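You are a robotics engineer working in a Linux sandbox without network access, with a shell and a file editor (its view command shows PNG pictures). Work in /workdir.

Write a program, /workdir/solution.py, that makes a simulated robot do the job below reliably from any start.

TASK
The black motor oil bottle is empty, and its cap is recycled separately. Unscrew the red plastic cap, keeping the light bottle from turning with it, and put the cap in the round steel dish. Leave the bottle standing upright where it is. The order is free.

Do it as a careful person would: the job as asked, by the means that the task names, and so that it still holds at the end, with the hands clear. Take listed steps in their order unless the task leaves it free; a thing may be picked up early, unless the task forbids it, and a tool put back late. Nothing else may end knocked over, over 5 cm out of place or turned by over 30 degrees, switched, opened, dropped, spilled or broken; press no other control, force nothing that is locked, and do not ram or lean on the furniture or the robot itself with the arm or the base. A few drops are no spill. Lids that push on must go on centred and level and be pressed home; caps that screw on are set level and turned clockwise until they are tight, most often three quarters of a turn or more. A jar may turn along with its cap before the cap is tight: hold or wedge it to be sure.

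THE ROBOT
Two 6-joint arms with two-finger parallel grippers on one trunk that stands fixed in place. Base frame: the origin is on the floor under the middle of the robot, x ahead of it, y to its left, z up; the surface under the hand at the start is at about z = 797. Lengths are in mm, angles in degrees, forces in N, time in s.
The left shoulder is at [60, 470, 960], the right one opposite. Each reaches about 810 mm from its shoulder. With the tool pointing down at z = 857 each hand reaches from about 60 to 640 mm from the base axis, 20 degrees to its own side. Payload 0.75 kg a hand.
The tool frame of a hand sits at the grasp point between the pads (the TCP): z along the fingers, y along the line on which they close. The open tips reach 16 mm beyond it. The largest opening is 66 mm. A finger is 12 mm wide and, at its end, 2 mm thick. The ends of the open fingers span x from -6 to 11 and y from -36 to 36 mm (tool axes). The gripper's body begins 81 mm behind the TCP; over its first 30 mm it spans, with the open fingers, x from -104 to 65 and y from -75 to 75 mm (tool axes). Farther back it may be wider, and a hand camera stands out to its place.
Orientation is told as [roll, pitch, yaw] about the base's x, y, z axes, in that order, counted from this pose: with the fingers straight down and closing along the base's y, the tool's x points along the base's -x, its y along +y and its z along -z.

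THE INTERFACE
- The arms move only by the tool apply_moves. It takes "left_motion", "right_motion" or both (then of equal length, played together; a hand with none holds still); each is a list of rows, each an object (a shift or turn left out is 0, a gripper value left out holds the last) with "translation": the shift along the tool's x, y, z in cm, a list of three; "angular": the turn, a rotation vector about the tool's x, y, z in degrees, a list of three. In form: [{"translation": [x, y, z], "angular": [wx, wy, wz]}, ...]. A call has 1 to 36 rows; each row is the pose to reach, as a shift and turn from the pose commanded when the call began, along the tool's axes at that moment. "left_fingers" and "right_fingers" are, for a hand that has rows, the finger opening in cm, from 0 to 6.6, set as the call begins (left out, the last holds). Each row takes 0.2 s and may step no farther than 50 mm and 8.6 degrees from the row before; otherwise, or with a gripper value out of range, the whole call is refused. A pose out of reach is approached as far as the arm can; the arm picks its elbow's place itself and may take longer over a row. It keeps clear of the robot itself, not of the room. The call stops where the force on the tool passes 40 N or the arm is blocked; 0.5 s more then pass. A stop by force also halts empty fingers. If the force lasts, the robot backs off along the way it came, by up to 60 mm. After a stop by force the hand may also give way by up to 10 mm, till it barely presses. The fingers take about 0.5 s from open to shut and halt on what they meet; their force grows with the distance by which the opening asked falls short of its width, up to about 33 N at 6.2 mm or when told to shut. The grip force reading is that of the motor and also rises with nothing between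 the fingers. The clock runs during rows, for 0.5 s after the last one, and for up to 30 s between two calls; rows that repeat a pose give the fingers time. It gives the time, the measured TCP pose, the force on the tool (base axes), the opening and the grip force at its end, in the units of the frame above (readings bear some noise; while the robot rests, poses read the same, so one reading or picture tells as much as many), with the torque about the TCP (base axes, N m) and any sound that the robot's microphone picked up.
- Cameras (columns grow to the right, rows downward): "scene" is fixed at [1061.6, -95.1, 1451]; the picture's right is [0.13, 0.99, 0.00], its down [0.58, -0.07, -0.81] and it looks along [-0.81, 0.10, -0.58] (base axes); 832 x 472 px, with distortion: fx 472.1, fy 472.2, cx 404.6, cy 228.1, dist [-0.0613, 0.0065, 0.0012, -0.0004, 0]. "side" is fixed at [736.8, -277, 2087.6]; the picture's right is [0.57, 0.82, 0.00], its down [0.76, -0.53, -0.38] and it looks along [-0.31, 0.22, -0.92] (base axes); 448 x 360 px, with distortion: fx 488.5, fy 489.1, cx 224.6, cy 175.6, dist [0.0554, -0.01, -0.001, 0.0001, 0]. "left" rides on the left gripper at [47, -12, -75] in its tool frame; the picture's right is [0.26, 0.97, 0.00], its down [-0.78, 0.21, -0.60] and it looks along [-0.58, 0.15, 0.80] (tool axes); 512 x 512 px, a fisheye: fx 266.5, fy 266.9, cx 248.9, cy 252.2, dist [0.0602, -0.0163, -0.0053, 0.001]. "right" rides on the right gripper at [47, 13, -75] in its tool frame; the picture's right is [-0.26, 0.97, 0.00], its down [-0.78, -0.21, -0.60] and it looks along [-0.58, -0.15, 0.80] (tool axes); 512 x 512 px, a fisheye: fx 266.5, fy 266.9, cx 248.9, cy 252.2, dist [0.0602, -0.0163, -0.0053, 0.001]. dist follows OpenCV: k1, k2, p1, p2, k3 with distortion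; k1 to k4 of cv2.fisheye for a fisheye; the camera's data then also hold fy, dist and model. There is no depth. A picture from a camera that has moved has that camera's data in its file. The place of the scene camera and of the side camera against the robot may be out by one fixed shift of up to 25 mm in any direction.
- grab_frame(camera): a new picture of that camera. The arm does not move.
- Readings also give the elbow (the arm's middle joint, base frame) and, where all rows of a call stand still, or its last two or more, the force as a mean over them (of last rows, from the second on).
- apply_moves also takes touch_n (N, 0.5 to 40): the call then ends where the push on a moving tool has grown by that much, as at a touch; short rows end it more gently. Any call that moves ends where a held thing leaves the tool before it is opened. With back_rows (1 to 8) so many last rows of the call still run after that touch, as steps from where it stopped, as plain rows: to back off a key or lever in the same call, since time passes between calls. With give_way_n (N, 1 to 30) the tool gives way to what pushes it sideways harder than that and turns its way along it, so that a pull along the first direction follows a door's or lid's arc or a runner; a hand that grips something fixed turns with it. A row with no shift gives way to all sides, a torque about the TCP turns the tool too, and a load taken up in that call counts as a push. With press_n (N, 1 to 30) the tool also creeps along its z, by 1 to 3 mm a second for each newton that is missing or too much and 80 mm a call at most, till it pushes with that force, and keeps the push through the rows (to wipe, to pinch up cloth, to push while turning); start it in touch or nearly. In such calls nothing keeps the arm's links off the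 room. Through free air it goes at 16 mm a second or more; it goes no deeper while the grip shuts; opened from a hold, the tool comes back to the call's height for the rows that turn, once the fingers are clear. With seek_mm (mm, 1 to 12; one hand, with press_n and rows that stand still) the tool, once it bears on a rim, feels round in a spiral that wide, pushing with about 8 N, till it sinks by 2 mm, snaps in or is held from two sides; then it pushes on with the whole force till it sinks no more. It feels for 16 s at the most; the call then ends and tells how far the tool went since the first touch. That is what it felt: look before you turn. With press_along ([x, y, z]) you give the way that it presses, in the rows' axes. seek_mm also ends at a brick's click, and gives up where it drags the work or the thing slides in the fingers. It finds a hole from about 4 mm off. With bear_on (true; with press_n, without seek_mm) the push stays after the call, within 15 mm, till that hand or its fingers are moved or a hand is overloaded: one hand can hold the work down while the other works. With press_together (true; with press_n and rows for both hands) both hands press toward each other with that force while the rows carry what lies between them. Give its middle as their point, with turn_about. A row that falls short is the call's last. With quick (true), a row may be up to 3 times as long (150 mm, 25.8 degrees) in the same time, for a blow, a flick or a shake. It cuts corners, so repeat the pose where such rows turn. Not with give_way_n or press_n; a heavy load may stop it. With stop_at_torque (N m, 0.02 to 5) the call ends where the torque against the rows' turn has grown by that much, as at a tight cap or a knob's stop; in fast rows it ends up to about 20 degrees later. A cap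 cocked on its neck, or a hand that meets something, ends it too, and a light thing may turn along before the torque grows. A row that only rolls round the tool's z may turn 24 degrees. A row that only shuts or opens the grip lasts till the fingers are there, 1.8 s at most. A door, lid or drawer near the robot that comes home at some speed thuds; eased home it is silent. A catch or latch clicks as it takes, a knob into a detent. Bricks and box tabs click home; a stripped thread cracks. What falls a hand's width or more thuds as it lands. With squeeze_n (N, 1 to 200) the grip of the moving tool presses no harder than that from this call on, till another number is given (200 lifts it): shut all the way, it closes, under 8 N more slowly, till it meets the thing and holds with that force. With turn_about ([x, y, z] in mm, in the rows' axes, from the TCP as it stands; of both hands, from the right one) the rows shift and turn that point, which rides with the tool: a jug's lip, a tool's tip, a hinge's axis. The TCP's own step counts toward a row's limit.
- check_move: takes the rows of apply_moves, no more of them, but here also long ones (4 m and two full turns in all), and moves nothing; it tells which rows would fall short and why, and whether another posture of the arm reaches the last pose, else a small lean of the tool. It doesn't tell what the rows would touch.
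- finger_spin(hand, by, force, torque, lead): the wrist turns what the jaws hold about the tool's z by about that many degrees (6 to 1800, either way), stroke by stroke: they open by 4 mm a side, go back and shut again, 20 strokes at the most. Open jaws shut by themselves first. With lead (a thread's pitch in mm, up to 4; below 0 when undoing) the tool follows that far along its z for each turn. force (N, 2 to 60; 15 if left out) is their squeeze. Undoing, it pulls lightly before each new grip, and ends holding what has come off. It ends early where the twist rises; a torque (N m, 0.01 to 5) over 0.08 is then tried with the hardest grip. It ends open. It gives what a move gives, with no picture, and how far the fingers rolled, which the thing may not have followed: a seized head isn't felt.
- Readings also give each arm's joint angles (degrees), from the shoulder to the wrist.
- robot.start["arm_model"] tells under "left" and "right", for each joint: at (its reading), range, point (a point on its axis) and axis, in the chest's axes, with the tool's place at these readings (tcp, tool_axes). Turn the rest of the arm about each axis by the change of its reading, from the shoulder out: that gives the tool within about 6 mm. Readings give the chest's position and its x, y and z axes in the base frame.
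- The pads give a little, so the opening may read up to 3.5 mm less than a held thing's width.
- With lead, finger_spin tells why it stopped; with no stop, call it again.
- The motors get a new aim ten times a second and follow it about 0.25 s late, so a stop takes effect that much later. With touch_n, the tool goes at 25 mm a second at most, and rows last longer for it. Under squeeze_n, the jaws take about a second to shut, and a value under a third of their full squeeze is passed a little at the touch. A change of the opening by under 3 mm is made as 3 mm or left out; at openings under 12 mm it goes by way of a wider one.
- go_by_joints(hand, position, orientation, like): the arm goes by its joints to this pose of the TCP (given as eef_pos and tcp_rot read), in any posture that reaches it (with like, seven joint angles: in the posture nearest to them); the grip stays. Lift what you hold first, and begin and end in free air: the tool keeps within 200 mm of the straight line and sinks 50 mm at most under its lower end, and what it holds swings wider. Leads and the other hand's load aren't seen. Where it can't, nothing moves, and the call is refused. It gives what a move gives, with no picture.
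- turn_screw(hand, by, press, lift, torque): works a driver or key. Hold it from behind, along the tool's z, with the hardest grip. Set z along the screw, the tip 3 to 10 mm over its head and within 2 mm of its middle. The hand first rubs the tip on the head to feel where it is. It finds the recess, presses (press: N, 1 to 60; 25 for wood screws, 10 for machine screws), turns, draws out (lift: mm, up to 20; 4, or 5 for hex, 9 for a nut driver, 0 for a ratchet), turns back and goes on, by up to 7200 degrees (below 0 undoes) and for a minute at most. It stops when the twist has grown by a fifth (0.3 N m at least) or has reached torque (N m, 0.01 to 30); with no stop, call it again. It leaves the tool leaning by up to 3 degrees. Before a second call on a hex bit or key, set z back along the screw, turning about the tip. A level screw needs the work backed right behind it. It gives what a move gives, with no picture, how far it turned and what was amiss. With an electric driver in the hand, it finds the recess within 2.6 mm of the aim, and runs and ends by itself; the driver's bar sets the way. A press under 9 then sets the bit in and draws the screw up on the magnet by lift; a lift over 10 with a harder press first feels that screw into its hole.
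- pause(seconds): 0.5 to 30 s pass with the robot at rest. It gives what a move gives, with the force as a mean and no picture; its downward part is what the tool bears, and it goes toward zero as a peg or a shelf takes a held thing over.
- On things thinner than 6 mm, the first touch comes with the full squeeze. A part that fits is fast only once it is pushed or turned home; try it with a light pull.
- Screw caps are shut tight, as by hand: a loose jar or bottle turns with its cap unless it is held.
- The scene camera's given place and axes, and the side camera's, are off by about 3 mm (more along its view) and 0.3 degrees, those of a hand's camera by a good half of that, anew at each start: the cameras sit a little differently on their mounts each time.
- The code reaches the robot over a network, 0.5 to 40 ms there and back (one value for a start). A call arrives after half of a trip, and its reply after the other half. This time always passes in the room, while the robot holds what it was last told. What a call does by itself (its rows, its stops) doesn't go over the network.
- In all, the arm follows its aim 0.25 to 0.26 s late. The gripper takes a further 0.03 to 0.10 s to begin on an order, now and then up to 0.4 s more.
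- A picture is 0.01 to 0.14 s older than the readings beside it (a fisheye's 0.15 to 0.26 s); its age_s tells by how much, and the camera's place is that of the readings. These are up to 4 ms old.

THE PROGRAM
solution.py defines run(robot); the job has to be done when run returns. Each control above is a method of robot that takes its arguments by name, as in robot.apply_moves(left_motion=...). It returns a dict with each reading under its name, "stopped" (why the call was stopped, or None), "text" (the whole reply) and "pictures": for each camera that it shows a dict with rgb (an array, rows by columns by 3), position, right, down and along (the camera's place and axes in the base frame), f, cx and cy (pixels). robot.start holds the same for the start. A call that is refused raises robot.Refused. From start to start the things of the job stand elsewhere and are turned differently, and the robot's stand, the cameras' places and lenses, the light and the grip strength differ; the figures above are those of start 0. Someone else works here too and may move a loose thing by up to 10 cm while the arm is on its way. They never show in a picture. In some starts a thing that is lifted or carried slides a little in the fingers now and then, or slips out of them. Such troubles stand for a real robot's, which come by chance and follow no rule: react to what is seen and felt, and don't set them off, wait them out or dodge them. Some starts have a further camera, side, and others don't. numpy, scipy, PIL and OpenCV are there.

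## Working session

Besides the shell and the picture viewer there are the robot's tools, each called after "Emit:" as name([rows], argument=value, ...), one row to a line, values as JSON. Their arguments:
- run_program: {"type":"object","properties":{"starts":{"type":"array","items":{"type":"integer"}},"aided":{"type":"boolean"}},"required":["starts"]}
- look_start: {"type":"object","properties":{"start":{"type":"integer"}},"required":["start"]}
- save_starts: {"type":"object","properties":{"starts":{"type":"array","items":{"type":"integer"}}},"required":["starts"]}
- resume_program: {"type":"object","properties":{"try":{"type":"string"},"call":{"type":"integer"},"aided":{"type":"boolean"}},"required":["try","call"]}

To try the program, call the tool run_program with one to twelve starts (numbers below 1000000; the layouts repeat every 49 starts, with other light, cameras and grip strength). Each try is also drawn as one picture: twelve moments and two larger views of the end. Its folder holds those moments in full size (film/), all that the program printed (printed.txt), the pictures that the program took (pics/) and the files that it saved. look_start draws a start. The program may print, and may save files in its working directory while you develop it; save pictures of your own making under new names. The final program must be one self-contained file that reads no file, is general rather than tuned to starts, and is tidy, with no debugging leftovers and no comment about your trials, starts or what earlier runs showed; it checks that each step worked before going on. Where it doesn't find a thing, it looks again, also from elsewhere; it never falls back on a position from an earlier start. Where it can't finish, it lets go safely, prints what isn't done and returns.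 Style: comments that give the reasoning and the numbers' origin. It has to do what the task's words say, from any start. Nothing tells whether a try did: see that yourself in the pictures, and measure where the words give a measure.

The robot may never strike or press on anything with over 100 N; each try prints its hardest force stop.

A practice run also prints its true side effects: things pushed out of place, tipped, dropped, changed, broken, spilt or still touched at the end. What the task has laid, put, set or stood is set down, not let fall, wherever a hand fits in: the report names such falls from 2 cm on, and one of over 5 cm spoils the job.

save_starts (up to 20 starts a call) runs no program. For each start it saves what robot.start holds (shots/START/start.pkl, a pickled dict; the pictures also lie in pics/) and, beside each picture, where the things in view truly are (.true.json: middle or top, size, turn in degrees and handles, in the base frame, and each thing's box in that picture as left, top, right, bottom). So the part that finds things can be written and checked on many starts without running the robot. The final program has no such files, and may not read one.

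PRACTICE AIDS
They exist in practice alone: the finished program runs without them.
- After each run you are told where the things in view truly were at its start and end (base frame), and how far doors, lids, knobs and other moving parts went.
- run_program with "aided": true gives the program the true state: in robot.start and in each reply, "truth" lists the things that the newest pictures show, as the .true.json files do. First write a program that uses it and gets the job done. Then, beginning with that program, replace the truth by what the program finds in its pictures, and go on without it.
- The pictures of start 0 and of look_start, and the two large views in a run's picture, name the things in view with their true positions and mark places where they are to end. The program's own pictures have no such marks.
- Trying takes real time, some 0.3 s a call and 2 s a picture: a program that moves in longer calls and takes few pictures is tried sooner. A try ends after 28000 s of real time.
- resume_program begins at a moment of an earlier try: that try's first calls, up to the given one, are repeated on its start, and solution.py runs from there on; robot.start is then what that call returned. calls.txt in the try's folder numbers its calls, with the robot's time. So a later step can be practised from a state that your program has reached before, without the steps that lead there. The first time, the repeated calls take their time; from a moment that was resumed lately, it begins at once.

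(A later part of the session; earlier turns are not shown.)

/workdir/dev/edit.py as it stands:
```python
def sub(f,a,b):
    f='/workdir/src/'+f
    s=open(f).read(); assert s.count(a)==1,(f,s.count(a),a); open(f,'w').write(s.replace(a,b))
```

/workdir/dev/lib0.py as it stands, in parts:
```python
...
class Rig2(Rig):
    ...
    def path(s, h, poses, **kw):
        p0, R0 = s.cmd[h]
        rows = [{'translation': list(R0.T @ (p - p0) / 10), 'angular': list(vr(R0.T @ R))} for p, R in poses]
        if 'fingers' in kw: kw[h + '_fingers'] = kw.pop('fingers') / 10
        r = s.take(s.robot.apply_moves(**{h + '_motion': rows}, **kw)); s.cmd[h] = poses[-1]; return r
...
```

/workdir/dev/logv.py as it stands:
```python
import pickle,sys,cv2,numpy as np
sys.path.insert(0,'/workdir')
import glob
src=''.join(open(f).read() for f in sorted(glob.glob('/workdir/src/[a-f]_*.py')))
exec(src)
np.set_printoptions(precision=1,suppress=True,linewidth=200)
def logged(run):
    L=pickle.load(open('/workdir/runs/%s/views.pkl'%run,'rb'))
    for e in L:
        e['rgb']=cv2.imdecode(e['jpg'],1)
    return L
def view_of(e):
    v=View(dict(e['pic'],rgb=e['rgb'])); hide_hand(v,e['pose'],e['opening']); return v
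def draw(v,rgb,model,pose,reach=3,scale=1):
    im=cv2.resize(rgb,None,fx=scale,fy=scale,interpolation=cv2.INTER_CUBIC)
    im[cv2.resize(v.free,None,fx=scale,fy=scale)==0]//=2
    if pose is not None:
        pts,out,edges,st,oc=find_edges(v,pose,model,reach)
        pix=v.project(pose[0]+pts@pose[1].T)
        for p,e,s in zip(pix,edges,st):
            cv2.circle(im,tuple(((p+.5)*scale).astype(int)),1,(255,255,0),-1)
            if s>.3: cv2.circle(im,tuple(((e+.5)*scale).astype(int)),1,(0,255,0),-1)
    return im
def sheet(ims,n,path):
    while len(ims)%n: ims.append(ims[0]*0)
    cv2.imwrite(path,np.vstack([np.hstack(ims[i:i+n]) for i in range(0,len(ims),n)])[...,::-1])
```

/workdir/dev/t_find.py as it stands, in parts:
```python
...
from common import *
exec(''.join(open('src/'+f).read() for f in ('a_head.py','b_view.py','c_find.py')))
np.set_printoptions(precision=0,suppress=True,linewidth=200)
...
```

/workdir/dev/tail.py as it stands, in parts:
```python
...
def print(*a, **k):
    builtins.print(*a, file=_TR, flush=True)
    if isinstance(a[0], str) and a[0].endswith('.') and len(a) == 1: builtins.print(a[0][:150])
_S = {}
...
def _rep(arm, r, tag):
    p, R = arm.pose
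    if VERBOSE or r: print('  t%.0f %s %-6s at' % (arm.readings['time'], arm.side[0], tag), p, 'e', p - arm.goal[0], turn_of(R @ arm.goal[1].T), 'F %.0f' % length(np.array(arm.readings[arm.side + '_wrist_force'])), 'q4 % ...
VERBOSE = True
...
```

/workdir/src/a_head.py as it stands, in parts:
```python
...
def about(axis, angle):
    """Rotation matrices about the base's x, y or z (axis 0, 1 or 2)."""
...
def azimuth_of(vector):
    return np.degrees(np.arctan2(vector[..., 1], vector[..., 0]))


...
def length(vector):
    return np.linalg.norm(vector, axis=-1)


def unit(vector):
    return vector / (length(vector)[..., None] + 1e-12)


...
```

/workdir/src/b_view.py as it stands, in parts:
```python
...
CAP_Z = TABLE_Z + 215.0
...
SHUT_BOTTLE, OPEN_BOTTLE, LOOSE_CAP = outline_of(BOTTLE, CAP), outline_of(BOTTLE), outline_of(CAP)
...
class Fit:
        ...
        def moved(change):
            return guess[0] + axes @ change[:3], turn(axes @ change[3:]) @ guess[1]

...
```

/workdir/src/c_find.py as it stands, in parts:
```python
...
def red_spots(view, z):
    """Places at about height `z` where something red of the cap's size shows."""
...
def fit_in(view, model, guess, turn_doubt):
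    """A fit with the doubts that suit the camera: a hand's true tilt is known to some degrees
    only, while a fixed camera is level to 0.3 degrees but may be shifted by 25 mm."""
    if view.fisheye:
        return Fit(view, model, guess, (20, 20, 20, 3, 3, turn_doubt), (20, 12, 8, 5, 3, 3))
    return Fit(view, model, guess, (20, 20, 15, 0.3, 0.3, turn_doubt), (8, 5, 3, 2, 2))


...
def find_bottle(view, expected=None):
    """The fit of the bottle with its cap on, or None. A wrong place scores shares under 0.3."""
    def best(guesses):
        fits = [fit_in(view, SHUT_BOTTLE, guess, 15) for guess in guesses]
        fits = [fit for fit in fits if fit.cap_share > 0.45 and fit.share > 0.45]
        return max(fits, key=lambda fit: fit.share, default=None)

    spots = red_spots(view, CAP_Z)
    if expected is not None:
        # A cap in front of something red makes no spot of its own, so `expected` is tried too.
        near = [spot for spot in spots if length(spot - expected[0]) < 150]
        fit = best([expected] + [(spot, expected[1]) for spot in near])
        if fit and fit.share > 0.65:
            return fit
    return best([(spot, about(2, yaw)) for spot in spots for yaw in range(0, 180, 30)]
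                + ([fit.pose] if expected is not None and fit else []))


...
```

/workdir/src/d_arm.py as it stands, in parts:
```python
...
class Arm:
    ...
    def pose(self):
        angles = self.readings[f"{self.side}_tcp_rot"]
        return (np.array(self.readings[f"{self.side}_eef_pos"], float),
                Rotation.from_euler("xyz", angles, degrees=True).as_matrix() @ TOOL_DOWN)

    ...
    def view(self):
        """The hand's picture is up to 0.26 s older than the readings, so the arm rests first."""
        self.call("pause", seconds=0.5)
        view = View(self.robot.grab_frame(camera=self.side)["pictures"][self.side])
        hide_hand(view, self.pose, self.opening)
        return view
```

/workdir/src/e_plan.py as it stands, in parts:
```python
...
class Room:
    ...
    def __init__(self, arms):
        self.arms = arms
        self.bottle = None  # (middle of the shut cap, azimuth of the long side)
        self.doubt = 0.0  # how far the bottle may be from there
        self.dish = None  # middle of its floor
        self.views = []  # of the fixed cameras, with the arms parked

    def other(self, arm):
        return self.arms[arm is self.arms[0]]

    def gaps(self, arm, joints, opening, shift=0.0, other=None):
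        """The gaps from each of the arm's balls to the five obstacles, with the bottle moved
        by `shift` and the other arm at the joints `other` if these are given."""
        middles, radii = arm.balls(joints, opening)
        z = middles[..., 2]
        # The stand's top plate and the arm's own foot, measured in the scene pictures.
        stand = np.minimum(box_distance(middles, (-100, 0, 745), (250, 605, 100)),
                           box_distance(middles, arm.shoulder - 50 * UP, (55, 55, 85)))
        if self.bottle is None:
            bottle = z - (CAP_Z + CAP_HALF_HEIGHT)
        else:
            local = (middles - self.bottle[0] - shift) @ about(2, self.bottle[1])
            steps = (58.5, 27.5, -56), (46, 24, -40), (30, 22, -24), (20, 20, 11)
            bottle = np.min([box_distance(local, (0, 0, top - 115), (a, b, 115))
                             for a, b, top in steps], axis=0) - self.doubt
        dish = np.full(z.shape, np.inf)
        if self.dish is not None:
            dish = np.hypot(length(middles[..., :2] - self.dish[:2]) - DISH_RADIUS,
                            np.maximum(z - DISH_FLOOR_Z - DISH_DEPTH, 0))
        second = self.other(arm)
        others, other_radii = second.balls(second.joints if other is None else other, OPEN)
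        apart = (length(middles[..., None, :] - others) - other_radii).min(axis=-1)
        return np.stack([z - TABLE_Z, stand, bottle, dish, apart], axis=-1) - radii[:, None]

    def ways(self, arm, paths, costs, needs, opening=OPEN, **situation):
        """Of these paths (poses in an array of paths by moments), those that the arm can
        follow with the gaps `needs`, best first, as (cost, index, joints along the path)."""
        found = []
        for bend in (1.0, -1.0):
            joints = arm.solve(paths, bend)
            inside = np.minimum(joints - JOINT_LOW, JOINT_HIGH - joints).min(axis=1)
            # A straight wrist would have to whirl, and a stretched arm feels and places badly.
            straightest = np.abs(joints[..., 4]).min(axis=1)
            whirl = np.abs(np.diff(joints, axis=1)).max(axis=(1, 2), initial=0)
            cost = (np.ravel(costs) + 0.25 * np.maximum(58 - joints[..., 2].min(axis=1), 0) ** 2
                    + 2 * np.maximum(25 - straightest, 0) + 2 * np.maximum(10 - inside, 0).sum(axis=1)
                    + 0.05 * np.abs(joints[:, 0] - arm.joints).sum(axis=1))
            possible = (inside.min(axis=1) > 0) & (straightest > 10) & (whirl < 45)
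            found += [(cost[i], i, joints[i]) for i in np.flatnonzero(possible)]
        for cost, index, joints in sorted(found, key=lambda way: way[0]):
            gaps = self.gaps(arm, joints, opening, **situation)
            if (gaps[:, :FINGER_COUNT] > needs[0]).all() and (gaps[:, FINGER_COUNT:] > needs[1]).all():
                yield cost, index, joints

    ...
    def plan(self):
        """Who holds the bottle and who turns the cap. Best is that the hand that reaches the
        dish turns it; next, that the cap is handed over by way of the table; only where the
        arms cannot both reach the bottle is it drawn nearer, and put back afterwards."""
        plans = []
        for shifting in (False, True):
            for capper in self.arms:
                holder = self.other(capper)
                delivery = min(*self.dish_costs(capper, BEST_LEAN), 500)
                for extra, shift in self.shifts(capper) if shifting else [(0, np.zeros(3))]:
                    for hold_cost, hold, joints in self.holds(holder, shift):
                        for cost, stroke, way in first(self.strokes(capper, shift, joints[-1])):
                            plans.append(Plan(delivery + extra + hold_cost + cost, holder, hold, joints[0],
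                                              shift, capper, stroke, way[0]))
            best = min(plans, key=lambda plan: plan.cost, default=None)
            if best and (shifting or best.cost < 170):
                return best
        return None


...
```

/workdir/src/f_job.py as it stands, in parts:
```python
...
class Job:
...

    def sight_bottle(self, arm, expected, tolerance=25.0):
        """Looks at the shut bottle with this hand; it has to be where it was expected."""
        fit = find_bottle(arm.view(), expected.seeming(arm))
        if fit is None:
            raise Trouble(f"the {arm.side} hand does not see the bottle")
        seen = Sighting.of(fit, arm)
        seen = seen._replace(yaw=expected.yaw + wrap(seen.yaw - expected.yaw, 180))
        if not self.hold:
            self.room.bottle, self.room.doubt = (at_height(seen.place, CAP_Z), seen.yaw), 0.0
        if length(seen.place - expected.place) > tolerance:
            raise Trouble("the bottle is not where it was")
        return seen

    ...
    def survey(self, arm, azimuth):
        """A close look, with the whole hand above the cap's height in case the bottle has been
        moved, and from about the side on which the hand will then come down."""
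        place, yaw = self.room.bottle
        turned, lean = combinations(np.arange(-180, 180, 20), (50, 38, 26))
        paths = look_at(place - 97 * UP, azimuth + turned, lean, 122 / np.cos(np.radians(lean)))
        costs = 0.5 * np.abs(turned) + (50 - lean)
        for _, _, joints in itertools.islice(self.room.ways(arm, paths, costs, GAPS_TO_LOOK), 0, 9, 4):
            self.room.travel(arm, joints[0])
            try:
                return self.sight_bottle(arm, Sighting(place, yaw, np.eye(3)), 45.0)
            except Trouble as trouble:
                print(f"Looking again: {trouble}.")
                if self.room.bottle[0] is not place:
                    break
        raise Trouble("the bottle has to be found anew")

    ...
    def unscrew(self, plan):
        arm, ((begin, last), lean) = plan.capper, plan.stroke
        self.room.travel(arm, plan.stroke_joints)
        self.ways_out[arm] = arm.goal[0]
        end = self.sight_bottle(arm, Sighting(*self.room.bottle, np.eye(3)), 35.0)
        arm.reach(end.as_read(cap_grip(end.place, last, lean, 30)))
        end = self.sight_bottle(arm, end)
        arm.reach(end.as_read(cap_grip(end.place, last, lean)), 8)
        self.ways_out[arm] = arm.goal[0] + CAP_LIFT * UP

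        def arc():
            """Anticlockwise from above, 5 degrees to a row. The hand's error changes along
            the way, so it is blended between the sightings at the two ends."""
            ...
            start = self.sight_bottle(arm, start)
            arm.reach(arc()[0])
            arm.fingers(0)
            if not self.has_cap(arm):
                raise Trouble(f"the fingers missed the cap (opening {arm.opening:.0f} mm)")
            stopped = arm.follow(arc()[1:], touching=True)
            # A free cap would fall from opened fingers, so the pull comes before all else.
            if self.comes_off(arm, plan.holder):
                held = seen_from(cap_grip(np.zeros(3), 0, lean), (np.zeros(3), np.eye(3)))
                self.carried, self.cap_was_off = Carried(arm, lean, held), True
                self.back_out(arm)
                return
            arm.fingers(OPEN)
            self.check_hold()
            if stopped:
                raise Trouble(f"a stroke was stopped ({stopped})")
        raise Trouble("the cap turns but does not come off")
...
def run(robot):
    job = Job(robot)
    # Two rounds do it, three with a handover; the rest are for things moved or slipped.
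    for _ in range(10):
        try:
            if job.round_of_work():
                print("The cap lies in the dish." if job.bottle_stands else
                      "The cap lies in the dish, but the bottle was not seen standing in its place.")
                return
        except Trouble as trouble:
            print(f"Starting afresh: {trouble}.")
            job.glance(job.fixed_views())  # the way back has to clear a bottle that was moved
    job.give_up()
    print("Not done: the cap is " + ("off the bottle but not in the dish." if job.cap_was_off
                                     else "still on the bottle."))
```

```bash
cd /workdir; cut -c1-200 runs/012_start5/trace.txt | sed -n 1,40p; echo ----; grep -n -B8 -A8 STOP runs/012_start2/trace.txt | cut -c1-200; grep -h SOUND runs/012_*/trace.txt | sort | uniq -c
```

```text
  t3 l travel at [ 287.3  409.  1136.6] e [ 0.5 -0.2  0.7] [-0.  -0.1 -0.2] F 16 q4 100 w 66.0 
  t5 r travel at [ 287.3 -408.6 1136.2] e [0.5 0.6 0.3] [0.1 0.  0. ] F 14 q4 100 w 66.0 
      truth parked mot [283.0, 77.0, 908.0] y-62.0 t0 | lid [283.0, 77.0, 1012.0] y-62.0 t0 | ste [569.0, -44.0, 818.0] y159.0 t0 |
GLANCE t5 on the bottle (array([ 277.9,   71.9, 1012. ]), '118') [565.2 -54.  811. ] None
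PLAN ('38', 'left', array([297.7,  75. , 104. ]), array([0., 0., 0.]), array([ 30.6, 105.6]), 40.0)
  t9 l travel at [ 224.4  173.5 1073.4] e [ 0.  -0.3  0.4] [ 0.4  0.2 -0. ] F 15 q4 130 w 66.0 
   #0 find_bottle (array([ 276.3,   77.5, 1021.6]), 'yaw 117.9', 'tilt', array([3.5, 3. ]), 's 0.86 0.96 n 120', 'lev', array([ 279.5,   80.2, 1020. ]))
PLAN ('32', 'left', array([297.9,  75. , 104. ]), array([0., 0., 0.]), array([ 30.8, 105.8]), 40.0)
  t13 l travel at [233.4 166.5 926.3] e [-0.5  0.1 -0.3] [ 0.3  0.  -0.2] F 11 q4 161 w 66.0 
   #1 find_bottle (array([ 287.5,  107.4, 1005.4]), 'yaw 119.5', 'tilt', array([ 3.2, -3.7]), 's 0.51 0.48 n 55', 'lev', array([ 282.9,  112.7, 1012. ]))
Starting afresh: the bottle is not where it was.
GLANCE t14 on the bottle (array([ 278.1,   71.4, 1012. ]), '118') [565.2 -54.1 811. ] None
  t16 l follow at [233.6 167.3 925.3] e [-0.3  0.9 -1.3] [ 0.3  0.3 -0.2] F 10 q4 161 w 66.0 
  t22 l travel at [ 286.2  408.3 1134.7] e [-0.6 -0.9 -1.2] [-0.3 -0.2 -0.2] F 16 q4 100 w 66.0 
      truth parked mot [283.0, 77.0, 908.0] y-62.0 t0 | lid [283.0, 77.0, 1012.0] y-62.0 t0 | ste [569.0, -44.0, 818.0] y159.0 t0 |
GLANCE t22 on the bottle (array([ 277.9,   71.6, 1012. ]), '118') [565.2 -54.  811. ] None
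PLAN ('38', 'left', array([298.1,  75. , 104. ]), array([0., 0., 0.]), array([ 30.6, 105.6]), 40.0)
  t25 l travel at [ 223.3  173.1 1073.6] e [-0.4 -0.2  0.6] [ 0.2  0.  -0. ] F 14 q4 131 w 66.0 
   #2 find_bottle (array([ 276. ,   77.2, 1021.1]), 'yaw 117.8', 'tilt', array([3.6, 2.9]), 's 0.86 0.98 n 119', 'lev', array([ 279.4,   79.8, 1019.8]))
PLAN ('32', 'left', array([297.8,  75. , 104. ]), array([0., 0., 0.]), array([ 30.7, 105.7]), 40.0)
  t30 l travel at [233.5 166.1 926.1] e [-0.4 -0.  -0.5] [ 0.1 -0.2 -0.2] F 11 q4 161 w 66.0 
   #3 find_bottle (array([ 290.2,  104.6, 1008.6]), 'yaw 118.6', 'tilt', array([ 4.1, -4.7]), 's 0.53 0.61 n 59', 'lev', array([ 283.9,  111.7, 1017.2]))
Starting afresh: the bottle is not where it was.
GLANCE t30 on the bottle (array([ 278.2,   71.3, 1012. ]), '118') [565.2 -54.  811. ] None
  t32 l follow at [233.8 167.5 924.2] e [-0.1  1.4 -2.4] [0.2 0.6 0.3] F 17 q4 161 w 66.0 
  t38 l travel at [ 286.6  408.7 1134.8] e [-0.2 -0.5 -1.1] [-0.2 -0.  -0.1] F 15 q4 100 w 66.0 
      truth parked mot [283.0, 77.0, 908.0] y-62.0 t0 | lid [283.0, 77.0, 1012.0] y-62.0 t0 | ste [569.0, -44.0, 818.0] y159.0 t0 |
GLANCE t38 on the bottle (array([ 278. ,   71.6, 1012. ]), '118') [565.3 -54.  811. ] None
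PLAN ('38', 'left', array([297.9,  75. , 104. ]), array([0., 0., 0.]), array([ 30.6, 105.6]), 40.0)
  t42 l travel at [ 224.4  173.7 1073.6] e [0.2 0.3 0.6] [0.2 0.3 0. ] F 14 q4 130 w 66.0 
   #4 find_bottle (array([ 276.2,   77.3, 1021.4]), 'yaw 117.9', 'tilt', array([3.5, 2.9]), 's 0.86 0.97 n 119', 'lev', array([ 279.5,   80. , 1019.9]))
PLAN ('32', 'left', array([297.9,  75. , 104. ]), array([0., 0., 0.]), array([ 30.7, 105.7]), 40.0)
  t46 l travel at [233.8 166.2 926.2] e [-0.   0.  -0.4] [ 0.1 -0.1 -0. ] F 11 q4 161 w 66.0 
   #5 find_bottle (array([ 289.4,  105.6, 1007.4]), 'yaw 119.1', 'tilt', array([ 3.8, -4.2]), 's 0.52 0.60 n 57', 'lev', array([ 283.7,  111.8, 1015.1]))
Starting afresh: the bottle is not where it was.
GLANCE t47 on the bottle (array([ 278.2,   71.2, 1012. ]), '118') [565.2 -54.  811. ] None
  t49 l follow at [232.9 167.1 924.9] e [-0.9  0.9 -1.7] [ 0.3  0.1 -0. ] F 13 q4 161 w 66.0 
  t55 l travel at [ 286.7  408.8 1134.4] e [-0.1 -0.4 -1.5] [ 0.   0.  -0.2] F 15 q4 100 w 66.0 
      truth parked mot [283.0, 77.0, 908.0] y-62.0 t0 | lid [283.0, 77.0, 1012.0] y-62.0 t0 | ste [569.0, -44.0, 818.0] y159.0 t0 |
GLANCE t55 on the bottle (array([ 278.1,   71.4, 1012. ]), '118') [565.3 -54.  811. ] None
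----
81-      truth  mot [417.0, 85.0, 910.0] y-175.0 t2 | lid [421.0, 84.0, 1016.0] y31.0 t2 | ste [598.0, -66.0, 818.0] y11.0 t0 |
82-   #15 find_bottle (array([ 414.5,   89.8, 1015.3]), 'yaw 11.7', 'tilt', array([-3.4,  1.8]), 's 0.77 0.96 n 74', 'lev', array([ 414.3,   89.9, 1015.3]))
83-  t105 r follow at [ 408.4   92.6 1024.1] e [ 0.6  0.1 -0.3] [0.2 0.  0.1] F 26 q4 58 w 66.0 
84-   #16 find_bottle (array([ 409.5,   93.6, 1021.5]), 'yaw 9.9', 'tilt', array([-3.2,  0.9]), 's 0.78 0.94 n 78', 'lev', array([ 409.3,   93.6, 1021.5]))
85-  t107 r follow at [ 408.6   93.9 1025.4] e [0.5 1.2 0.6] [ 0.5 -0.1 -0. ] F 26 q4 57 w 66.0 
86-  t109 r fing0  at [ 407.6   94.7 1025.3] e [-0.5  2.   0.5] [ 0.1 -0.1  0. ] F 15 q4 56 w 37.7 
87-      truth  mot [417.0, 84.0, 910.0] y-175.0 t2 | lid [420.0, 83.0, 1016.0] y31.0 t2 | ste [598.0, -66.0, 818.0] y11.0 t0 |
88-  t111 r follow at [ 411.4   90.6 1019.8] e [-2.5  2.1  1.1] [-0.  -0.4  0.2] F 27 q4 57 w 37.7 
89:  STOP right apply_moves stopped in row 5 (right hand): the force on the tool passed its limit at 40 N (the readings are from after the stop); the commanded pose is now the measured one
90-  t113 r follow at [ 410.9   87.5 1025.7] e [0. 0. 0.] [0. 0. 0.] F 10 q4 55 w 37.7 stopped in row 5 (right hand): the force on the tool passed its limit at 40 N (the readings are from after the st
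91-  t114 r follow at [ 411.8   88.7 1023.9] e [-2.1  0.2  5.2] [ 0.5 -0.4  0.4] F 28 q4 58 w 37.7 
92-PULL False
93-  t116 r fing66 at [ 413.7   87.2 1024. ] e [-0.2 -1.3  5.3] [ 0.6 -0.3 -0.1] F 8 q4 58 w 65.8 
94-      truth  mot [417.0, 82.0, 914.0] y-176.0 t1 | lid [419.0, 82.0, 1021.0] y74.0 t1 | ste [598.0, -66.0, 818.0] y11.0 t0 |
95-   #17 find_bottle (array([ 413.5,   87.4, 1020.4]), 'yaw 12.0', 'tilt', array([-4.1,  2.1]), 's 0.74 0.97 n 74', 'lev', array([ 413.2,   87.6, 1020.4]))
96-  t119 r follow at [ 407.9   92.5 1019. ] e [-0.2 -0.2 -5.8] [-0.2  0.4 -0.2] F 28 q4 57 w 65.8 
97-   #18 find_bottle (array([ 408.2,   92.1, 1026.7]), 'yaw 10.2', 'tilt', array([-2.8,  1.7]), 's 0.76 0.85 n 73', 'lev', array([ 408.6,   91.9, 1026.6]))
```

```bash
cd /workdir; for i in 1 4 12; do sed -n '/PULL True/,/fing54/p' runs/012_start$i/trace.txt | cut -c1-190; echo; done; sed -n '/on the table/,/fing0/p' runs/012_start6/trace.txt | cut -c1-190
```

```text
PULL True
  t132 r follow at [ 350.8  154.6 1060.2] e [-1.1  0.5  3.3] [-0.1 -0.3  0.2] F 9 q4 48 w 37.7 
  t134 r travel at [ 579.1 -143.4  940.9] e [0.4 0.  0.7] [-0.3 -0.3  0.2] F 5 q4 73 w 37.7 
   #20 find_dish (array([601.4, -97.7, 805.6]), 'yaw 0.1', 'tilt', array([-2.7,  2.3]), 's 0.87 0.00 n 90', 'lev', array([595.1, -92.4, 806.6]))
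  t136 r travel at [ 584.3 -135.6  939.8] e [ 0.2 -1.6 -0.4] [-0.3 -0.2 -0. ] F 21 q4 70 w 37.7 
   #21 find_dish (array([601.7, -97.1, 806. ]), 'yaw 0.1', 'tilt', array([-2.8,  2.3]), 's 0.90 0.00 n 89', 'lev', array([595.1, -91.8, 806.9]))
SETDOWN [595.1 -91.8 817.9] az 75 lean 52 held [0.6 1.4 3.2]
  t140 r follow at [ 593.8 -101.6  848.1] e [-0.1  0.3  0.7] [-0.1 -0.4  0.1] F 21 q4 66 w 37.7 
  t142 r follow at [596.3 -94.4 832.9] e [ 0.4 -0.1  1.5] [ 0.  -0.2 -0. ] F 16 q4 64 w 37.7 
  t143 r follow at [596.4 -94.1 830.8] e [0.5 0.2 2.4] [ 0.1 -0.2  0.1] F 17 q4 64 w 37.7 
  t144 r follow at [597.3 -93.4 830.5] e [1.4 0.9 5.1] [ 0.3 -0.7  0.1] F 12 q4 64 w 37.7 
  t146 r fing54 at [596.8 -92.7 830.5] e [0.9 1.6 5.1] [ 0.5 -0.6  0.1] F 11 q4 63 w 53.6 

PULL True
  t130 r follow at [ 371.8   98.1 1055.3] e [ 0.3 -1.4  2.2] [ 0.1 -0.3 -0.1] F 13 q4 57 w 37.8 
  t133 r travel at [ 614.4 -137.4  942.5] e [-0.3  0.   2.1] [-0.2 -0.2  0.2] F 5 q4 69 w 37.8 
   #19 find_dish (array([644.1, -93.5, 808.1]), 'yaw 0.0', 'tilt', array([-0.6,  3.5]), 's 0.85 0.00 n 91', 'lev', array([642.7, -85.5, 810.7]))
  t135 r travel at [ 616.7 -120.1  941.5] e [-0.4 -0.1  1.3] [-0.3  0.1  0.2] F 6 q4 71 w 37.8 
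   #20 find_dish (array([644.2, -92.9, 808.3]), 'yaw 0.0', 'tilt', array([-1.3,  2.7]), 's 0.93 0.00 n 91', 'lev', array([641.1, -86.8, 809.1]))
SETDOWN [641.1 -86.8 820.1] az 53 lean 52 held [1.6 1.1 3.3]
  t139 r follow at [635.3 -94.9 848.9] e [-1.   0.2 -0.8] [ 0.1  0.1 -0.1] F 20 q4 64 w 37.8 
  t140 r follow at [642.1 -89.4 835.2] e [ 1.1 -0.6  1.5] [ 0.1 -0.1 -0. ] F 21 q4 61 w 37.8 
  t141 r follow at [641.7 -88.4 832.7] e [0.7 0.4 2. ] [ 0.  -0.3  0.2] F 4 q4 61 w 37.8 
  t142 r follow at [640.8 -88.  830.3] e [-0.2  0.8  2.6] [-0.1 -0.3  0.3] F 10 q4 61 w 37.8 
  t143 r follow at [641.3 -87.6 830.3] e [0.3 1.2 5.6] [ 0.2 -0.6  0.2] F 7 q4 61 w 37.8 
  t145 r fing54 at [640.4 -86.1 829.8] e [-0.6  2.7  5.1] [ 0.2 -0.8  0.3] F 8 q4 61 w 53.6 

PULL True
  t108 r follow at [ 470.6   54.6 1054.1] e [-0.2 -0.8  1.4] [-0.  -0.5 -0.1] F 8 q4 53 w 38.3 
  t110 r travel at [ 629.1 -248.   940.9] e [ 0.4 -1.2  0.7] [-0.3 -0.2  0.1] F 5 q4 74 w 38.3 
   #16 find_dish (array([ 654.4, -199.5,  804.5]), 'yaw 0.1', 'tilt', array([-2.2,  3.1]), 's 0.83 0.00 n 84', 'lev', array([ 649.3, -192.1,  806.5]))
  t113 r travel at [ 630.9 -232.   939.6] e [-0.4 -0.9 -0.6] [-0.5  0.1 -0.1] F 20 q4 71 w 38.3 
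   #17 find_dish (array([ 655.1, -198.7,  805.5]), 'yaw 0.1', 'tilt', array([-2.3,  3.1]), 's 0.86 0.00 n 85', 'lev', array([ 649.8, -191.4,  806.6]))
SETDOWN [ 649.8 -191.4  817.6] az 65 lean 52 held [1.6 0.3 5.5]
  t117 r follow at [ 644.1 -200.9  846. ] e [-1.3  0.8 -1.1] [-0.1  0.4  0.1] F 19 q4 67 w 38.3 
  t118 r follow at [ 648.4 -195.   831.4] e [-0.3 -0.5  0.3] [-0.1 -0.2  0. ] F 20 q4 66 w 38.3 
  t119 r follow at [ 649.1 -194.9  830.1] e [ 0.4 -0.4  2. ] [ 0.1 -0.3  0. ] F 15 q4 66 w 38.3 
  t120 r follow at [ 649.5 -194.7  830.1] e [ 0.8 -0.2  5. ] [ 0.1 -0.5 -0. ] F 20 q4 66 w 38.3 
  t122 r fing54 at [ 651.1 -194.1  830.4] e [2.4 0.4 5.3] [ 0.2 -0.8  0.1] F 20 q4 65 w 53.9 

GLANCE t129 on the table (array([ 280.4,  191.6, 1012. ]), '93') [ 547.1 -159.5  811. ] [ 284.  -115.3  805.2]
  t134 r travel at [ 290.4 -158.4  926.4] e [ 0.6 -0.8 -0.1] [-0.1 -0.5 -0. ] F 11 q4 125 w 66.0 
   #15 find_loose_cap (array([ 293.2, -109.6,  808.8]), 'yaw -2.2', 'tilt', array([ 2.2, -0.3]), 's 0.89 0.89 n 37', 'lev', array([ 297.7, -110.2,  808.7]))
  t138 r follow at [ 301.1 -135.4  873.2] e [ 0.1 -0.4 -0.8] [-0.2  0.2  0.1] F 12 q4 122 w 66.0 
   #16 find_loose_cap (array([ 294.9, -111. ,  809.2]), 'yaw -1.2', 'tilt', array([3.5, 0.5]), 's 0.94 0.94 n 40', 'lev', array([ 298.7, -110.4,  809.1]))
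  t141 r follow at [ 300.1 -121.8  839.3] e [-0.3  0.9 -0.2] [ 0.1  0.  -0.2] F 12 q4 121 w 66.0 
   #17 find_loose_cap (array([ 296.2, -111.3,  808.8]), 'yaw -1.0', 'tilt', array([3.6, 0.6]), 's 0.91 0.91 n 38', 'lev', array([ 298.1, -111. ,  808.7]))
  t144 r follow at [ 298.4 -116.9  818.8] e [-0.4 -0.8 -0.2] [ 0.1  0.1 -0. ] F 11 q4 121 w 66.0 
  t146 r fing0  at [ 298.9 -115.7  819.2] e [0.1 0.4 0.2] [ 0.2 -0.2 -0.1] F 10 q4 121 w 38.0 
```

```bash
cd /workdir; cat > /tmp/t1.py <<'E'
exec(open('/workdir/dev/logv.py').read())
L=logged('012_start5')
e=L[1]; v=view_of(e); ims=[draw(v,e['rgb'],SHUT_BOTTLE,e['fits'][0][2][0],scale=1.5)]
fits=[fit_in(v,SHUT_BOTTLE,(np.array([283+dx,85+dy,1015.+dz]),about(2,118)),15) for dx in(-12,0,12) for dy in (-12,0,12) for dz in(-10,0,10)]
for f in sorted(fits,key=lambda f:-f.share)[:27:3]: print(f.pose[0],azimuth_of(f.pose[1][:,0]),np.degrees(f.pose[1][:2,2]),'%.2f %.2f'%(f.share,f.cap_share))
f=max(fits,key=lambda f:f.share)
print(red_spots(v,CAP_Z))
ims.append(draw(v,e['rgb'],SHUT_BOTTLE,f.pose,scale=1.5))
sheet(ims,2,'/tmp/v/a.png')
E
python /tmp/t1.py; grep "truth\|PULL" runs/012_start2/trace.txt | cut -c1-120 | head -30
```

```text
[ 297.5   96.3 1018.3] 122.7776267744043 [1.3 1.2] 0.64 0.69
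[ 294.1  100.  1014.2] 123.6775008095913 [-0.3  2.7] 0.62 0.63
[ 297.2   96.9 1017.8] 123.29834437400184 [1.2 1.2] 0.62 0.66
[ 299.7   92.1 1022.5] 118.8010743011221 [1.6 1.3] 0.57 0.54
[ 288.3  106.3 1007.3] 124.22461551280644 [-0.2  3.3] 0.41 0.52
[ 300.1   82.2 1026.1] 106.58601588077566 [ 3.  -0.1] 0.22 0.12
[ 274.3   67.7 1021.8] 93.4969916876914 [5.1 2. ] 0.17 0.22
[ 273.4   69.1 1020.6] 88.84801702900286 [4.7 0.3] 0.15 0.26
[ 274.4   67.3 1021.7] 97.90211652610193 [1.  0.8] 0.12 0.24
[array([ 282.4,  115.1, 1012. ])]
      truth parked mot [413.0, 87.0, 908.0] y-175.0 t0 | lid [413.0, 87.0, 1012.0] y-175.0 t0 | ste [598.0, -66.0, 818.0
      truth  mot [414.0, 85.0, 909.0] y-175.0 t0 | lid [414.0, 85.0, 1013.0] y-175.0 t0 | ste [598.0, -66.0, 818.0] y11.
      truth  mot [414.0, 84.0, 909.0] y-175.0 t0 | lid [415.0, 84.0, 1013.0] y-175.0 t0 | ste [598.0, -66.0, 818.0] y11.
PULL False
      truth  mot [417.0, 85.0, 910.0] y-175.0 t1 | lid [417.0, 84.0, 1014.0] y-134.0 t1 | ste [598.0, -66.0, 818.0] y11.
      truth  mot [417.0, 85.0, 909.0] y-175.0 t1 | lid [418.0, 83.0, 1013.0] y-134.0 t1 | ste [598.0, -66.0, 818.0] y11.
PULL False
      truth  mot [417.0, 85.0, 910.0] y-175.0 t1 | lid [418.0, 84.0, 1015.0] y-92.0 t1 | ste [598.0, -66.0, 818.0] y11.0
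      truth  mot [417.0, 84.0, 909.0] y-176.0 t1 | lid [418.0, 81.0, 1014.0] y-93.0 t1 | ste [598.0, -66.0, 818.0] y11.0
PULL False
      truth  mot [417.0, 84.0, 912.0] y-175.0 t1 | lid [419.0, 83.0, 1017.0] y-51.0 t1 | ste [598.0, -66.0, 818.0] y11.0
      truth  mot [417.0, 84.0, 911.0] y-175.0 t1 | lid [419.0, 83.0, 1016.0] y-51.0 t1 | ste [598.0, -66.0, 818.0] y11.0
PULL False
      truth  mot [417.0, 84.0, 910.0] y-175.0 t2 | lid [420.0, 83.0, 1016.0] y-10.0 t2 | ste [598.0, -66.0, 818.0] y11.0
      truth  mot [417.0, 84.0, 910.0] y-175.0 t2 | lid [420.0, 83.0, 1015.0] y-10.0 t2 | ste [598.0, -66.0, 818.0] y11.0
PULL False
      truth  mot [417.0, 85.0, 910.0] y-175.0 t2 | lid [421.0, 84.0, 1016.0] y31.0 t2 | ste [598.0, -66.0, 818.0] y11.0 
      truth  mot [417.0, 84.0, 910.0] y-175.0 t2 | lid [420.0, 83.0, 1016.0] y31.0 t2 | ste [598.0, -66.0, 818.0] y11.0 
PULL False
      truth  mot [417.0, 82.0, 914.0] y-176.0 t1 | lid [419.0, 82.0, 1021.0] y74.0 t1 | ste [598.0, -66.0, 818.0] y11.0 
      truth  mot [417.0, 81.0, 915.0] y-176.0 t1 | lid [418.0, 81.0, 1022.0] y73.0 t1 | ste [598.0, -66.0, 818.0] y11.0 
PULL True
      truth  mot [416.0, 81.0, 914.0] y-176.0 t1 | lid [596.0, -64.0, 822.0] y98.0 t0 | ste [598.0, -66.0, 818.0] y11.0 
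      truth  mot [416.0, 81.0, 914.0] y-176.0 t1 | lid [597.0, -64.0, 822.0] y97.0 t0 | ste [599.0, -66.0, 818.0] y10.0 
      truth  mot [412.0, 86.0, 909.0] y-176.0 t0 | lid [597.0, -64.0, 822.0] y97.0 t0 | ste [599.0, -66.0, 818.0] y10.0 
      truth  mot [412.0, 86.0, 909.0] y-176.0 t0 | lid [597.0, -64.0, 822.0] y97.0 t0 | ste [599.0, -66.0, 818.0] y10.0 
      truth parked mot [412.0, 86.0, 909.0] y-176.0 t0 | lid [597.0, -64.0, 822.0] y97.0 t0 | ste [599.0, -66.0, 818.0] 
```

View /tmp/v/a.png

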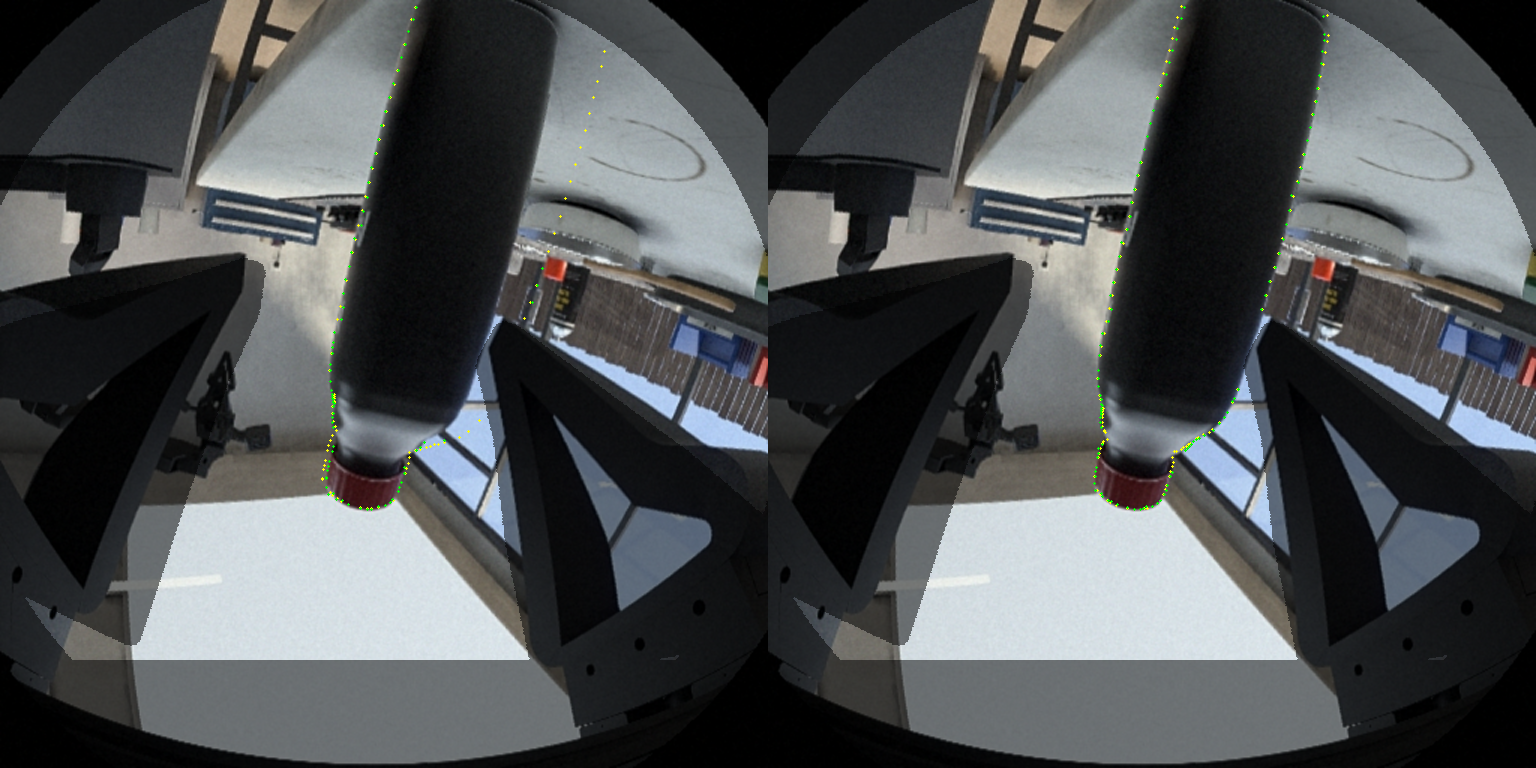

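```bash
cd /workdir; python - <<'E'
exec(open('/workdir/dev/edit.py').read())
sub('c_find.py','''        # A cap in front of something red makes no spot of its own, so `expected` is tried too.
        near = [spot for spot in spots if length(spot - expected[0]) < 150]
        fit = best([expected] + [(spot, expected[1]) for spot in near])
        if fit and fit.share > 0.65:
            return fit
    return best([(spot, about(2, yaw)) for spot in spots for yaw in range(0, 180, 30)]
                + ([fit.pose] if expected is not None and fit else []))
''','''        # A spot tells the cap's direction better than its distance. A cap in front of something
        # red makes no spot of its own, so the expected place and its sides are tried too.
        distance = length(expected[0] - view.eye)
        places = [view.eye + part * distance * unit(spot - view.eye) for part in (0.88, 1, 1.12)
                  for spot in spots if length(spot - expected[0]) < 150]
        places += [expected[0] + aside * view.axes[0] for aside in (0, -12, 12)]
        fit = best([(place, expected[1]) for place in places])
        if fit and fit.share > 0.6:
            return fit
        guesses += [fit.pose] if fit else []
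    return best(guesses)
''')
sub('c_find.py','''    spots = red_spots(view, CAP_Z)
''','''    spots = red_spots(view, CAP_Z)
    guesses = [(spot, about(2, yaw)) for spot in spots for yaw in range(0, 180, 30)]
''')
sub('e_plan.py','''        self.views = []  # of the fixed cameras, with the arms parked
''','''        self.views = []  # of the fixed cameras, with the arms parked
        self.setbacks = 0
''')
sub('e_plan.py','''    def gaps(self''','''    def ranked(self, options):
        """Options by their cost, which comes first in each. After a setback the order is
        loosened, so that the next try does not go the very same way."""
        costs = np.array([option[0] for option in options])
        costs += min(10 * self.setbacks, 40) * np.random.default_rng(self.setbacks).random(len(costs))
        return [options[i] for i in np.argsort(costs)]

    def gaps(self''')
sub('e_plan.py','sorted(found, key=lambda way: way[0])','self.ranked(found)')
sub('e_plan.py','''            best = min(plans, key=lambda plan: plan.cost, default=None)
            if best and (shifting or best.cost < 170):
                return best
''','''            if any(shifting or plan.cost < 170 for plan in plans):
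                return self.ranked(plans)[0]
''')
sub('f_job.py','''expected, tolerance=25.0):
        """Looks at the shut bottle with this hand; it has to be where it was expected."""''','''expected):
        """Looks at the shut bottle with this hand. A hand's readings are off by up to 25 mm from
        one posture to another; what goes well beyond that means that the bottle was moved."""''')
sub('f_job.py','expected.place) > tolerance:','expected.place) > (60 if self.hold else 45):')
sub('f_job.py','np.eye(3)), 45.0)','np.eye(3)))')
sub('f_job.py','np.eye(3)), 35.0)','np.eye(3)))')
sub('f_job.py','''            print(f"Starting afresh: {trouble}.")
''','''            print(f"Starting afresh: {trouble}.")
            job.room.setbacks += 1
''')
s=open('dev/tail.py').read()
s=s.replace("arm.opening, r or '')","arm.opening, 'o', _S['job'].room.other(arm).pose[0], r or '')")
open('dev/tail.py','w').write(s)
E
cat > dev/t_relog.py <<'E'
# refits all logged bottle sightings with the present finder and lists those that differ
exec(open('/workdir/dev/logv.py').read())
import os,time
for run in sys.argv[1:]:
    run=os.path.basename(run); L=logged(run); sh=[]; t=time.time()
    for i,e in enumerate(L):
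        for name,a,r in e['fits']:
            if name!='find_bottle' or not a: continue
            f=find_bottle(view_of(e),*a)
            sh.append(f.share if f else 0)
            if (f is None)!=(r is None) or (f and length(f.pose[0]-r[0][0])>2.5):
                print(' ',run,i,r and (r[0][0],'%.2f'%r[1]),'->',f and (f.pose[0],'%.2f'%f.share))
    print(run,'shares',np.sort(sh)[:4]*100,'%.2fs'%((time.time()-t)/max(len(sh),1)))
E
python dev/t_relog.py runs/012_*; dev/mk.sh tail
```

```text
012_start1 shares [58.7 60.9 61.8 70.7] 0.12s
012_start10 shares [69.6 70.8 71.  71.3] 0.11s
012_start11 shares [62.5 66.5 72.7 73.4] 0.12s
012_start12 shares [71.9 72.1 75.5 76.2] 0.11s
012_start14 shares [66.8 71.7 74.1 76.4] 0.13s
012_start2 shares [75.7 75.8 76.1 76.8] 0.11s
012_start3 shares [75.2 75.6 77.4 77.6] 0.11s
012_start4 shares [62.7 67.4 72.8 73.4] 0.11s
  012_start5 1 (array([ 287.5,  107.4, 1005.4]), '0.51') -> (array([ 297.3,   96.7, 1017.9]), '0.62')
  012_start5 3 (array([ 290.2,  104.6, 1008.6]), '0.53') -> (array([ 297.2,   96.7, 1018. ]), '0.65')
  012_start5 5 (array([ 289.4,  105.6, 1007.4]), '0.52') -> (array([ 297.1,   96.6, 1017.9]), '0.64')
  012_start5 7 (array([ 287.6,  107.2, 1005.8]), '0.52') -> (array([ 297.4,   96.3, 1018.5]), '0.64')
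  012_start5 9 (array([ 290.8,  104.3, 1008.6]), '0.50') -> (array([ 297.3,   96.6, 1017.9]), '0.62')
  012_start5 11 (array([ 288.5,  106.4, 1006.6]), '0.51') -> (array([ 298. ,   95.6, 1019.4]), '0.63')
  012_start5 13 (array([ 288.5,  106.1, 1006.7]), '0.54') -> (array([ 297.2,   96.6, 1017.9]), '0.63')
  012_start5 15 (array([ 288.7,  106.1, 1006.6]), '0.50') -> (array([ 296.5,   97.7, 1016.9]), '0.61')
  012_start5 17 (array([ 287.9,  106.9, 1006. ]), '0.53') -> (array([ 296.8,   97.5, 1017.4]), '0.63')
  012_start5 19 (array([ 289. ,  106.1, 1007. ]), '0.51') -> (array([ 296.1,   98.3, 1016.4]), '0.66')
012_start5 shares [61.4 61.8 62.  62.9] 0.12s
012_start6 shares [65.8 67.5 67.8 68.9] 0.12s
012_start7 shares [63.6 70.4 74.1 74.5] 0.11s
012_start9 shares [61.7 67.3 69.2 71. ] 0.11s
1435 solution.py
```

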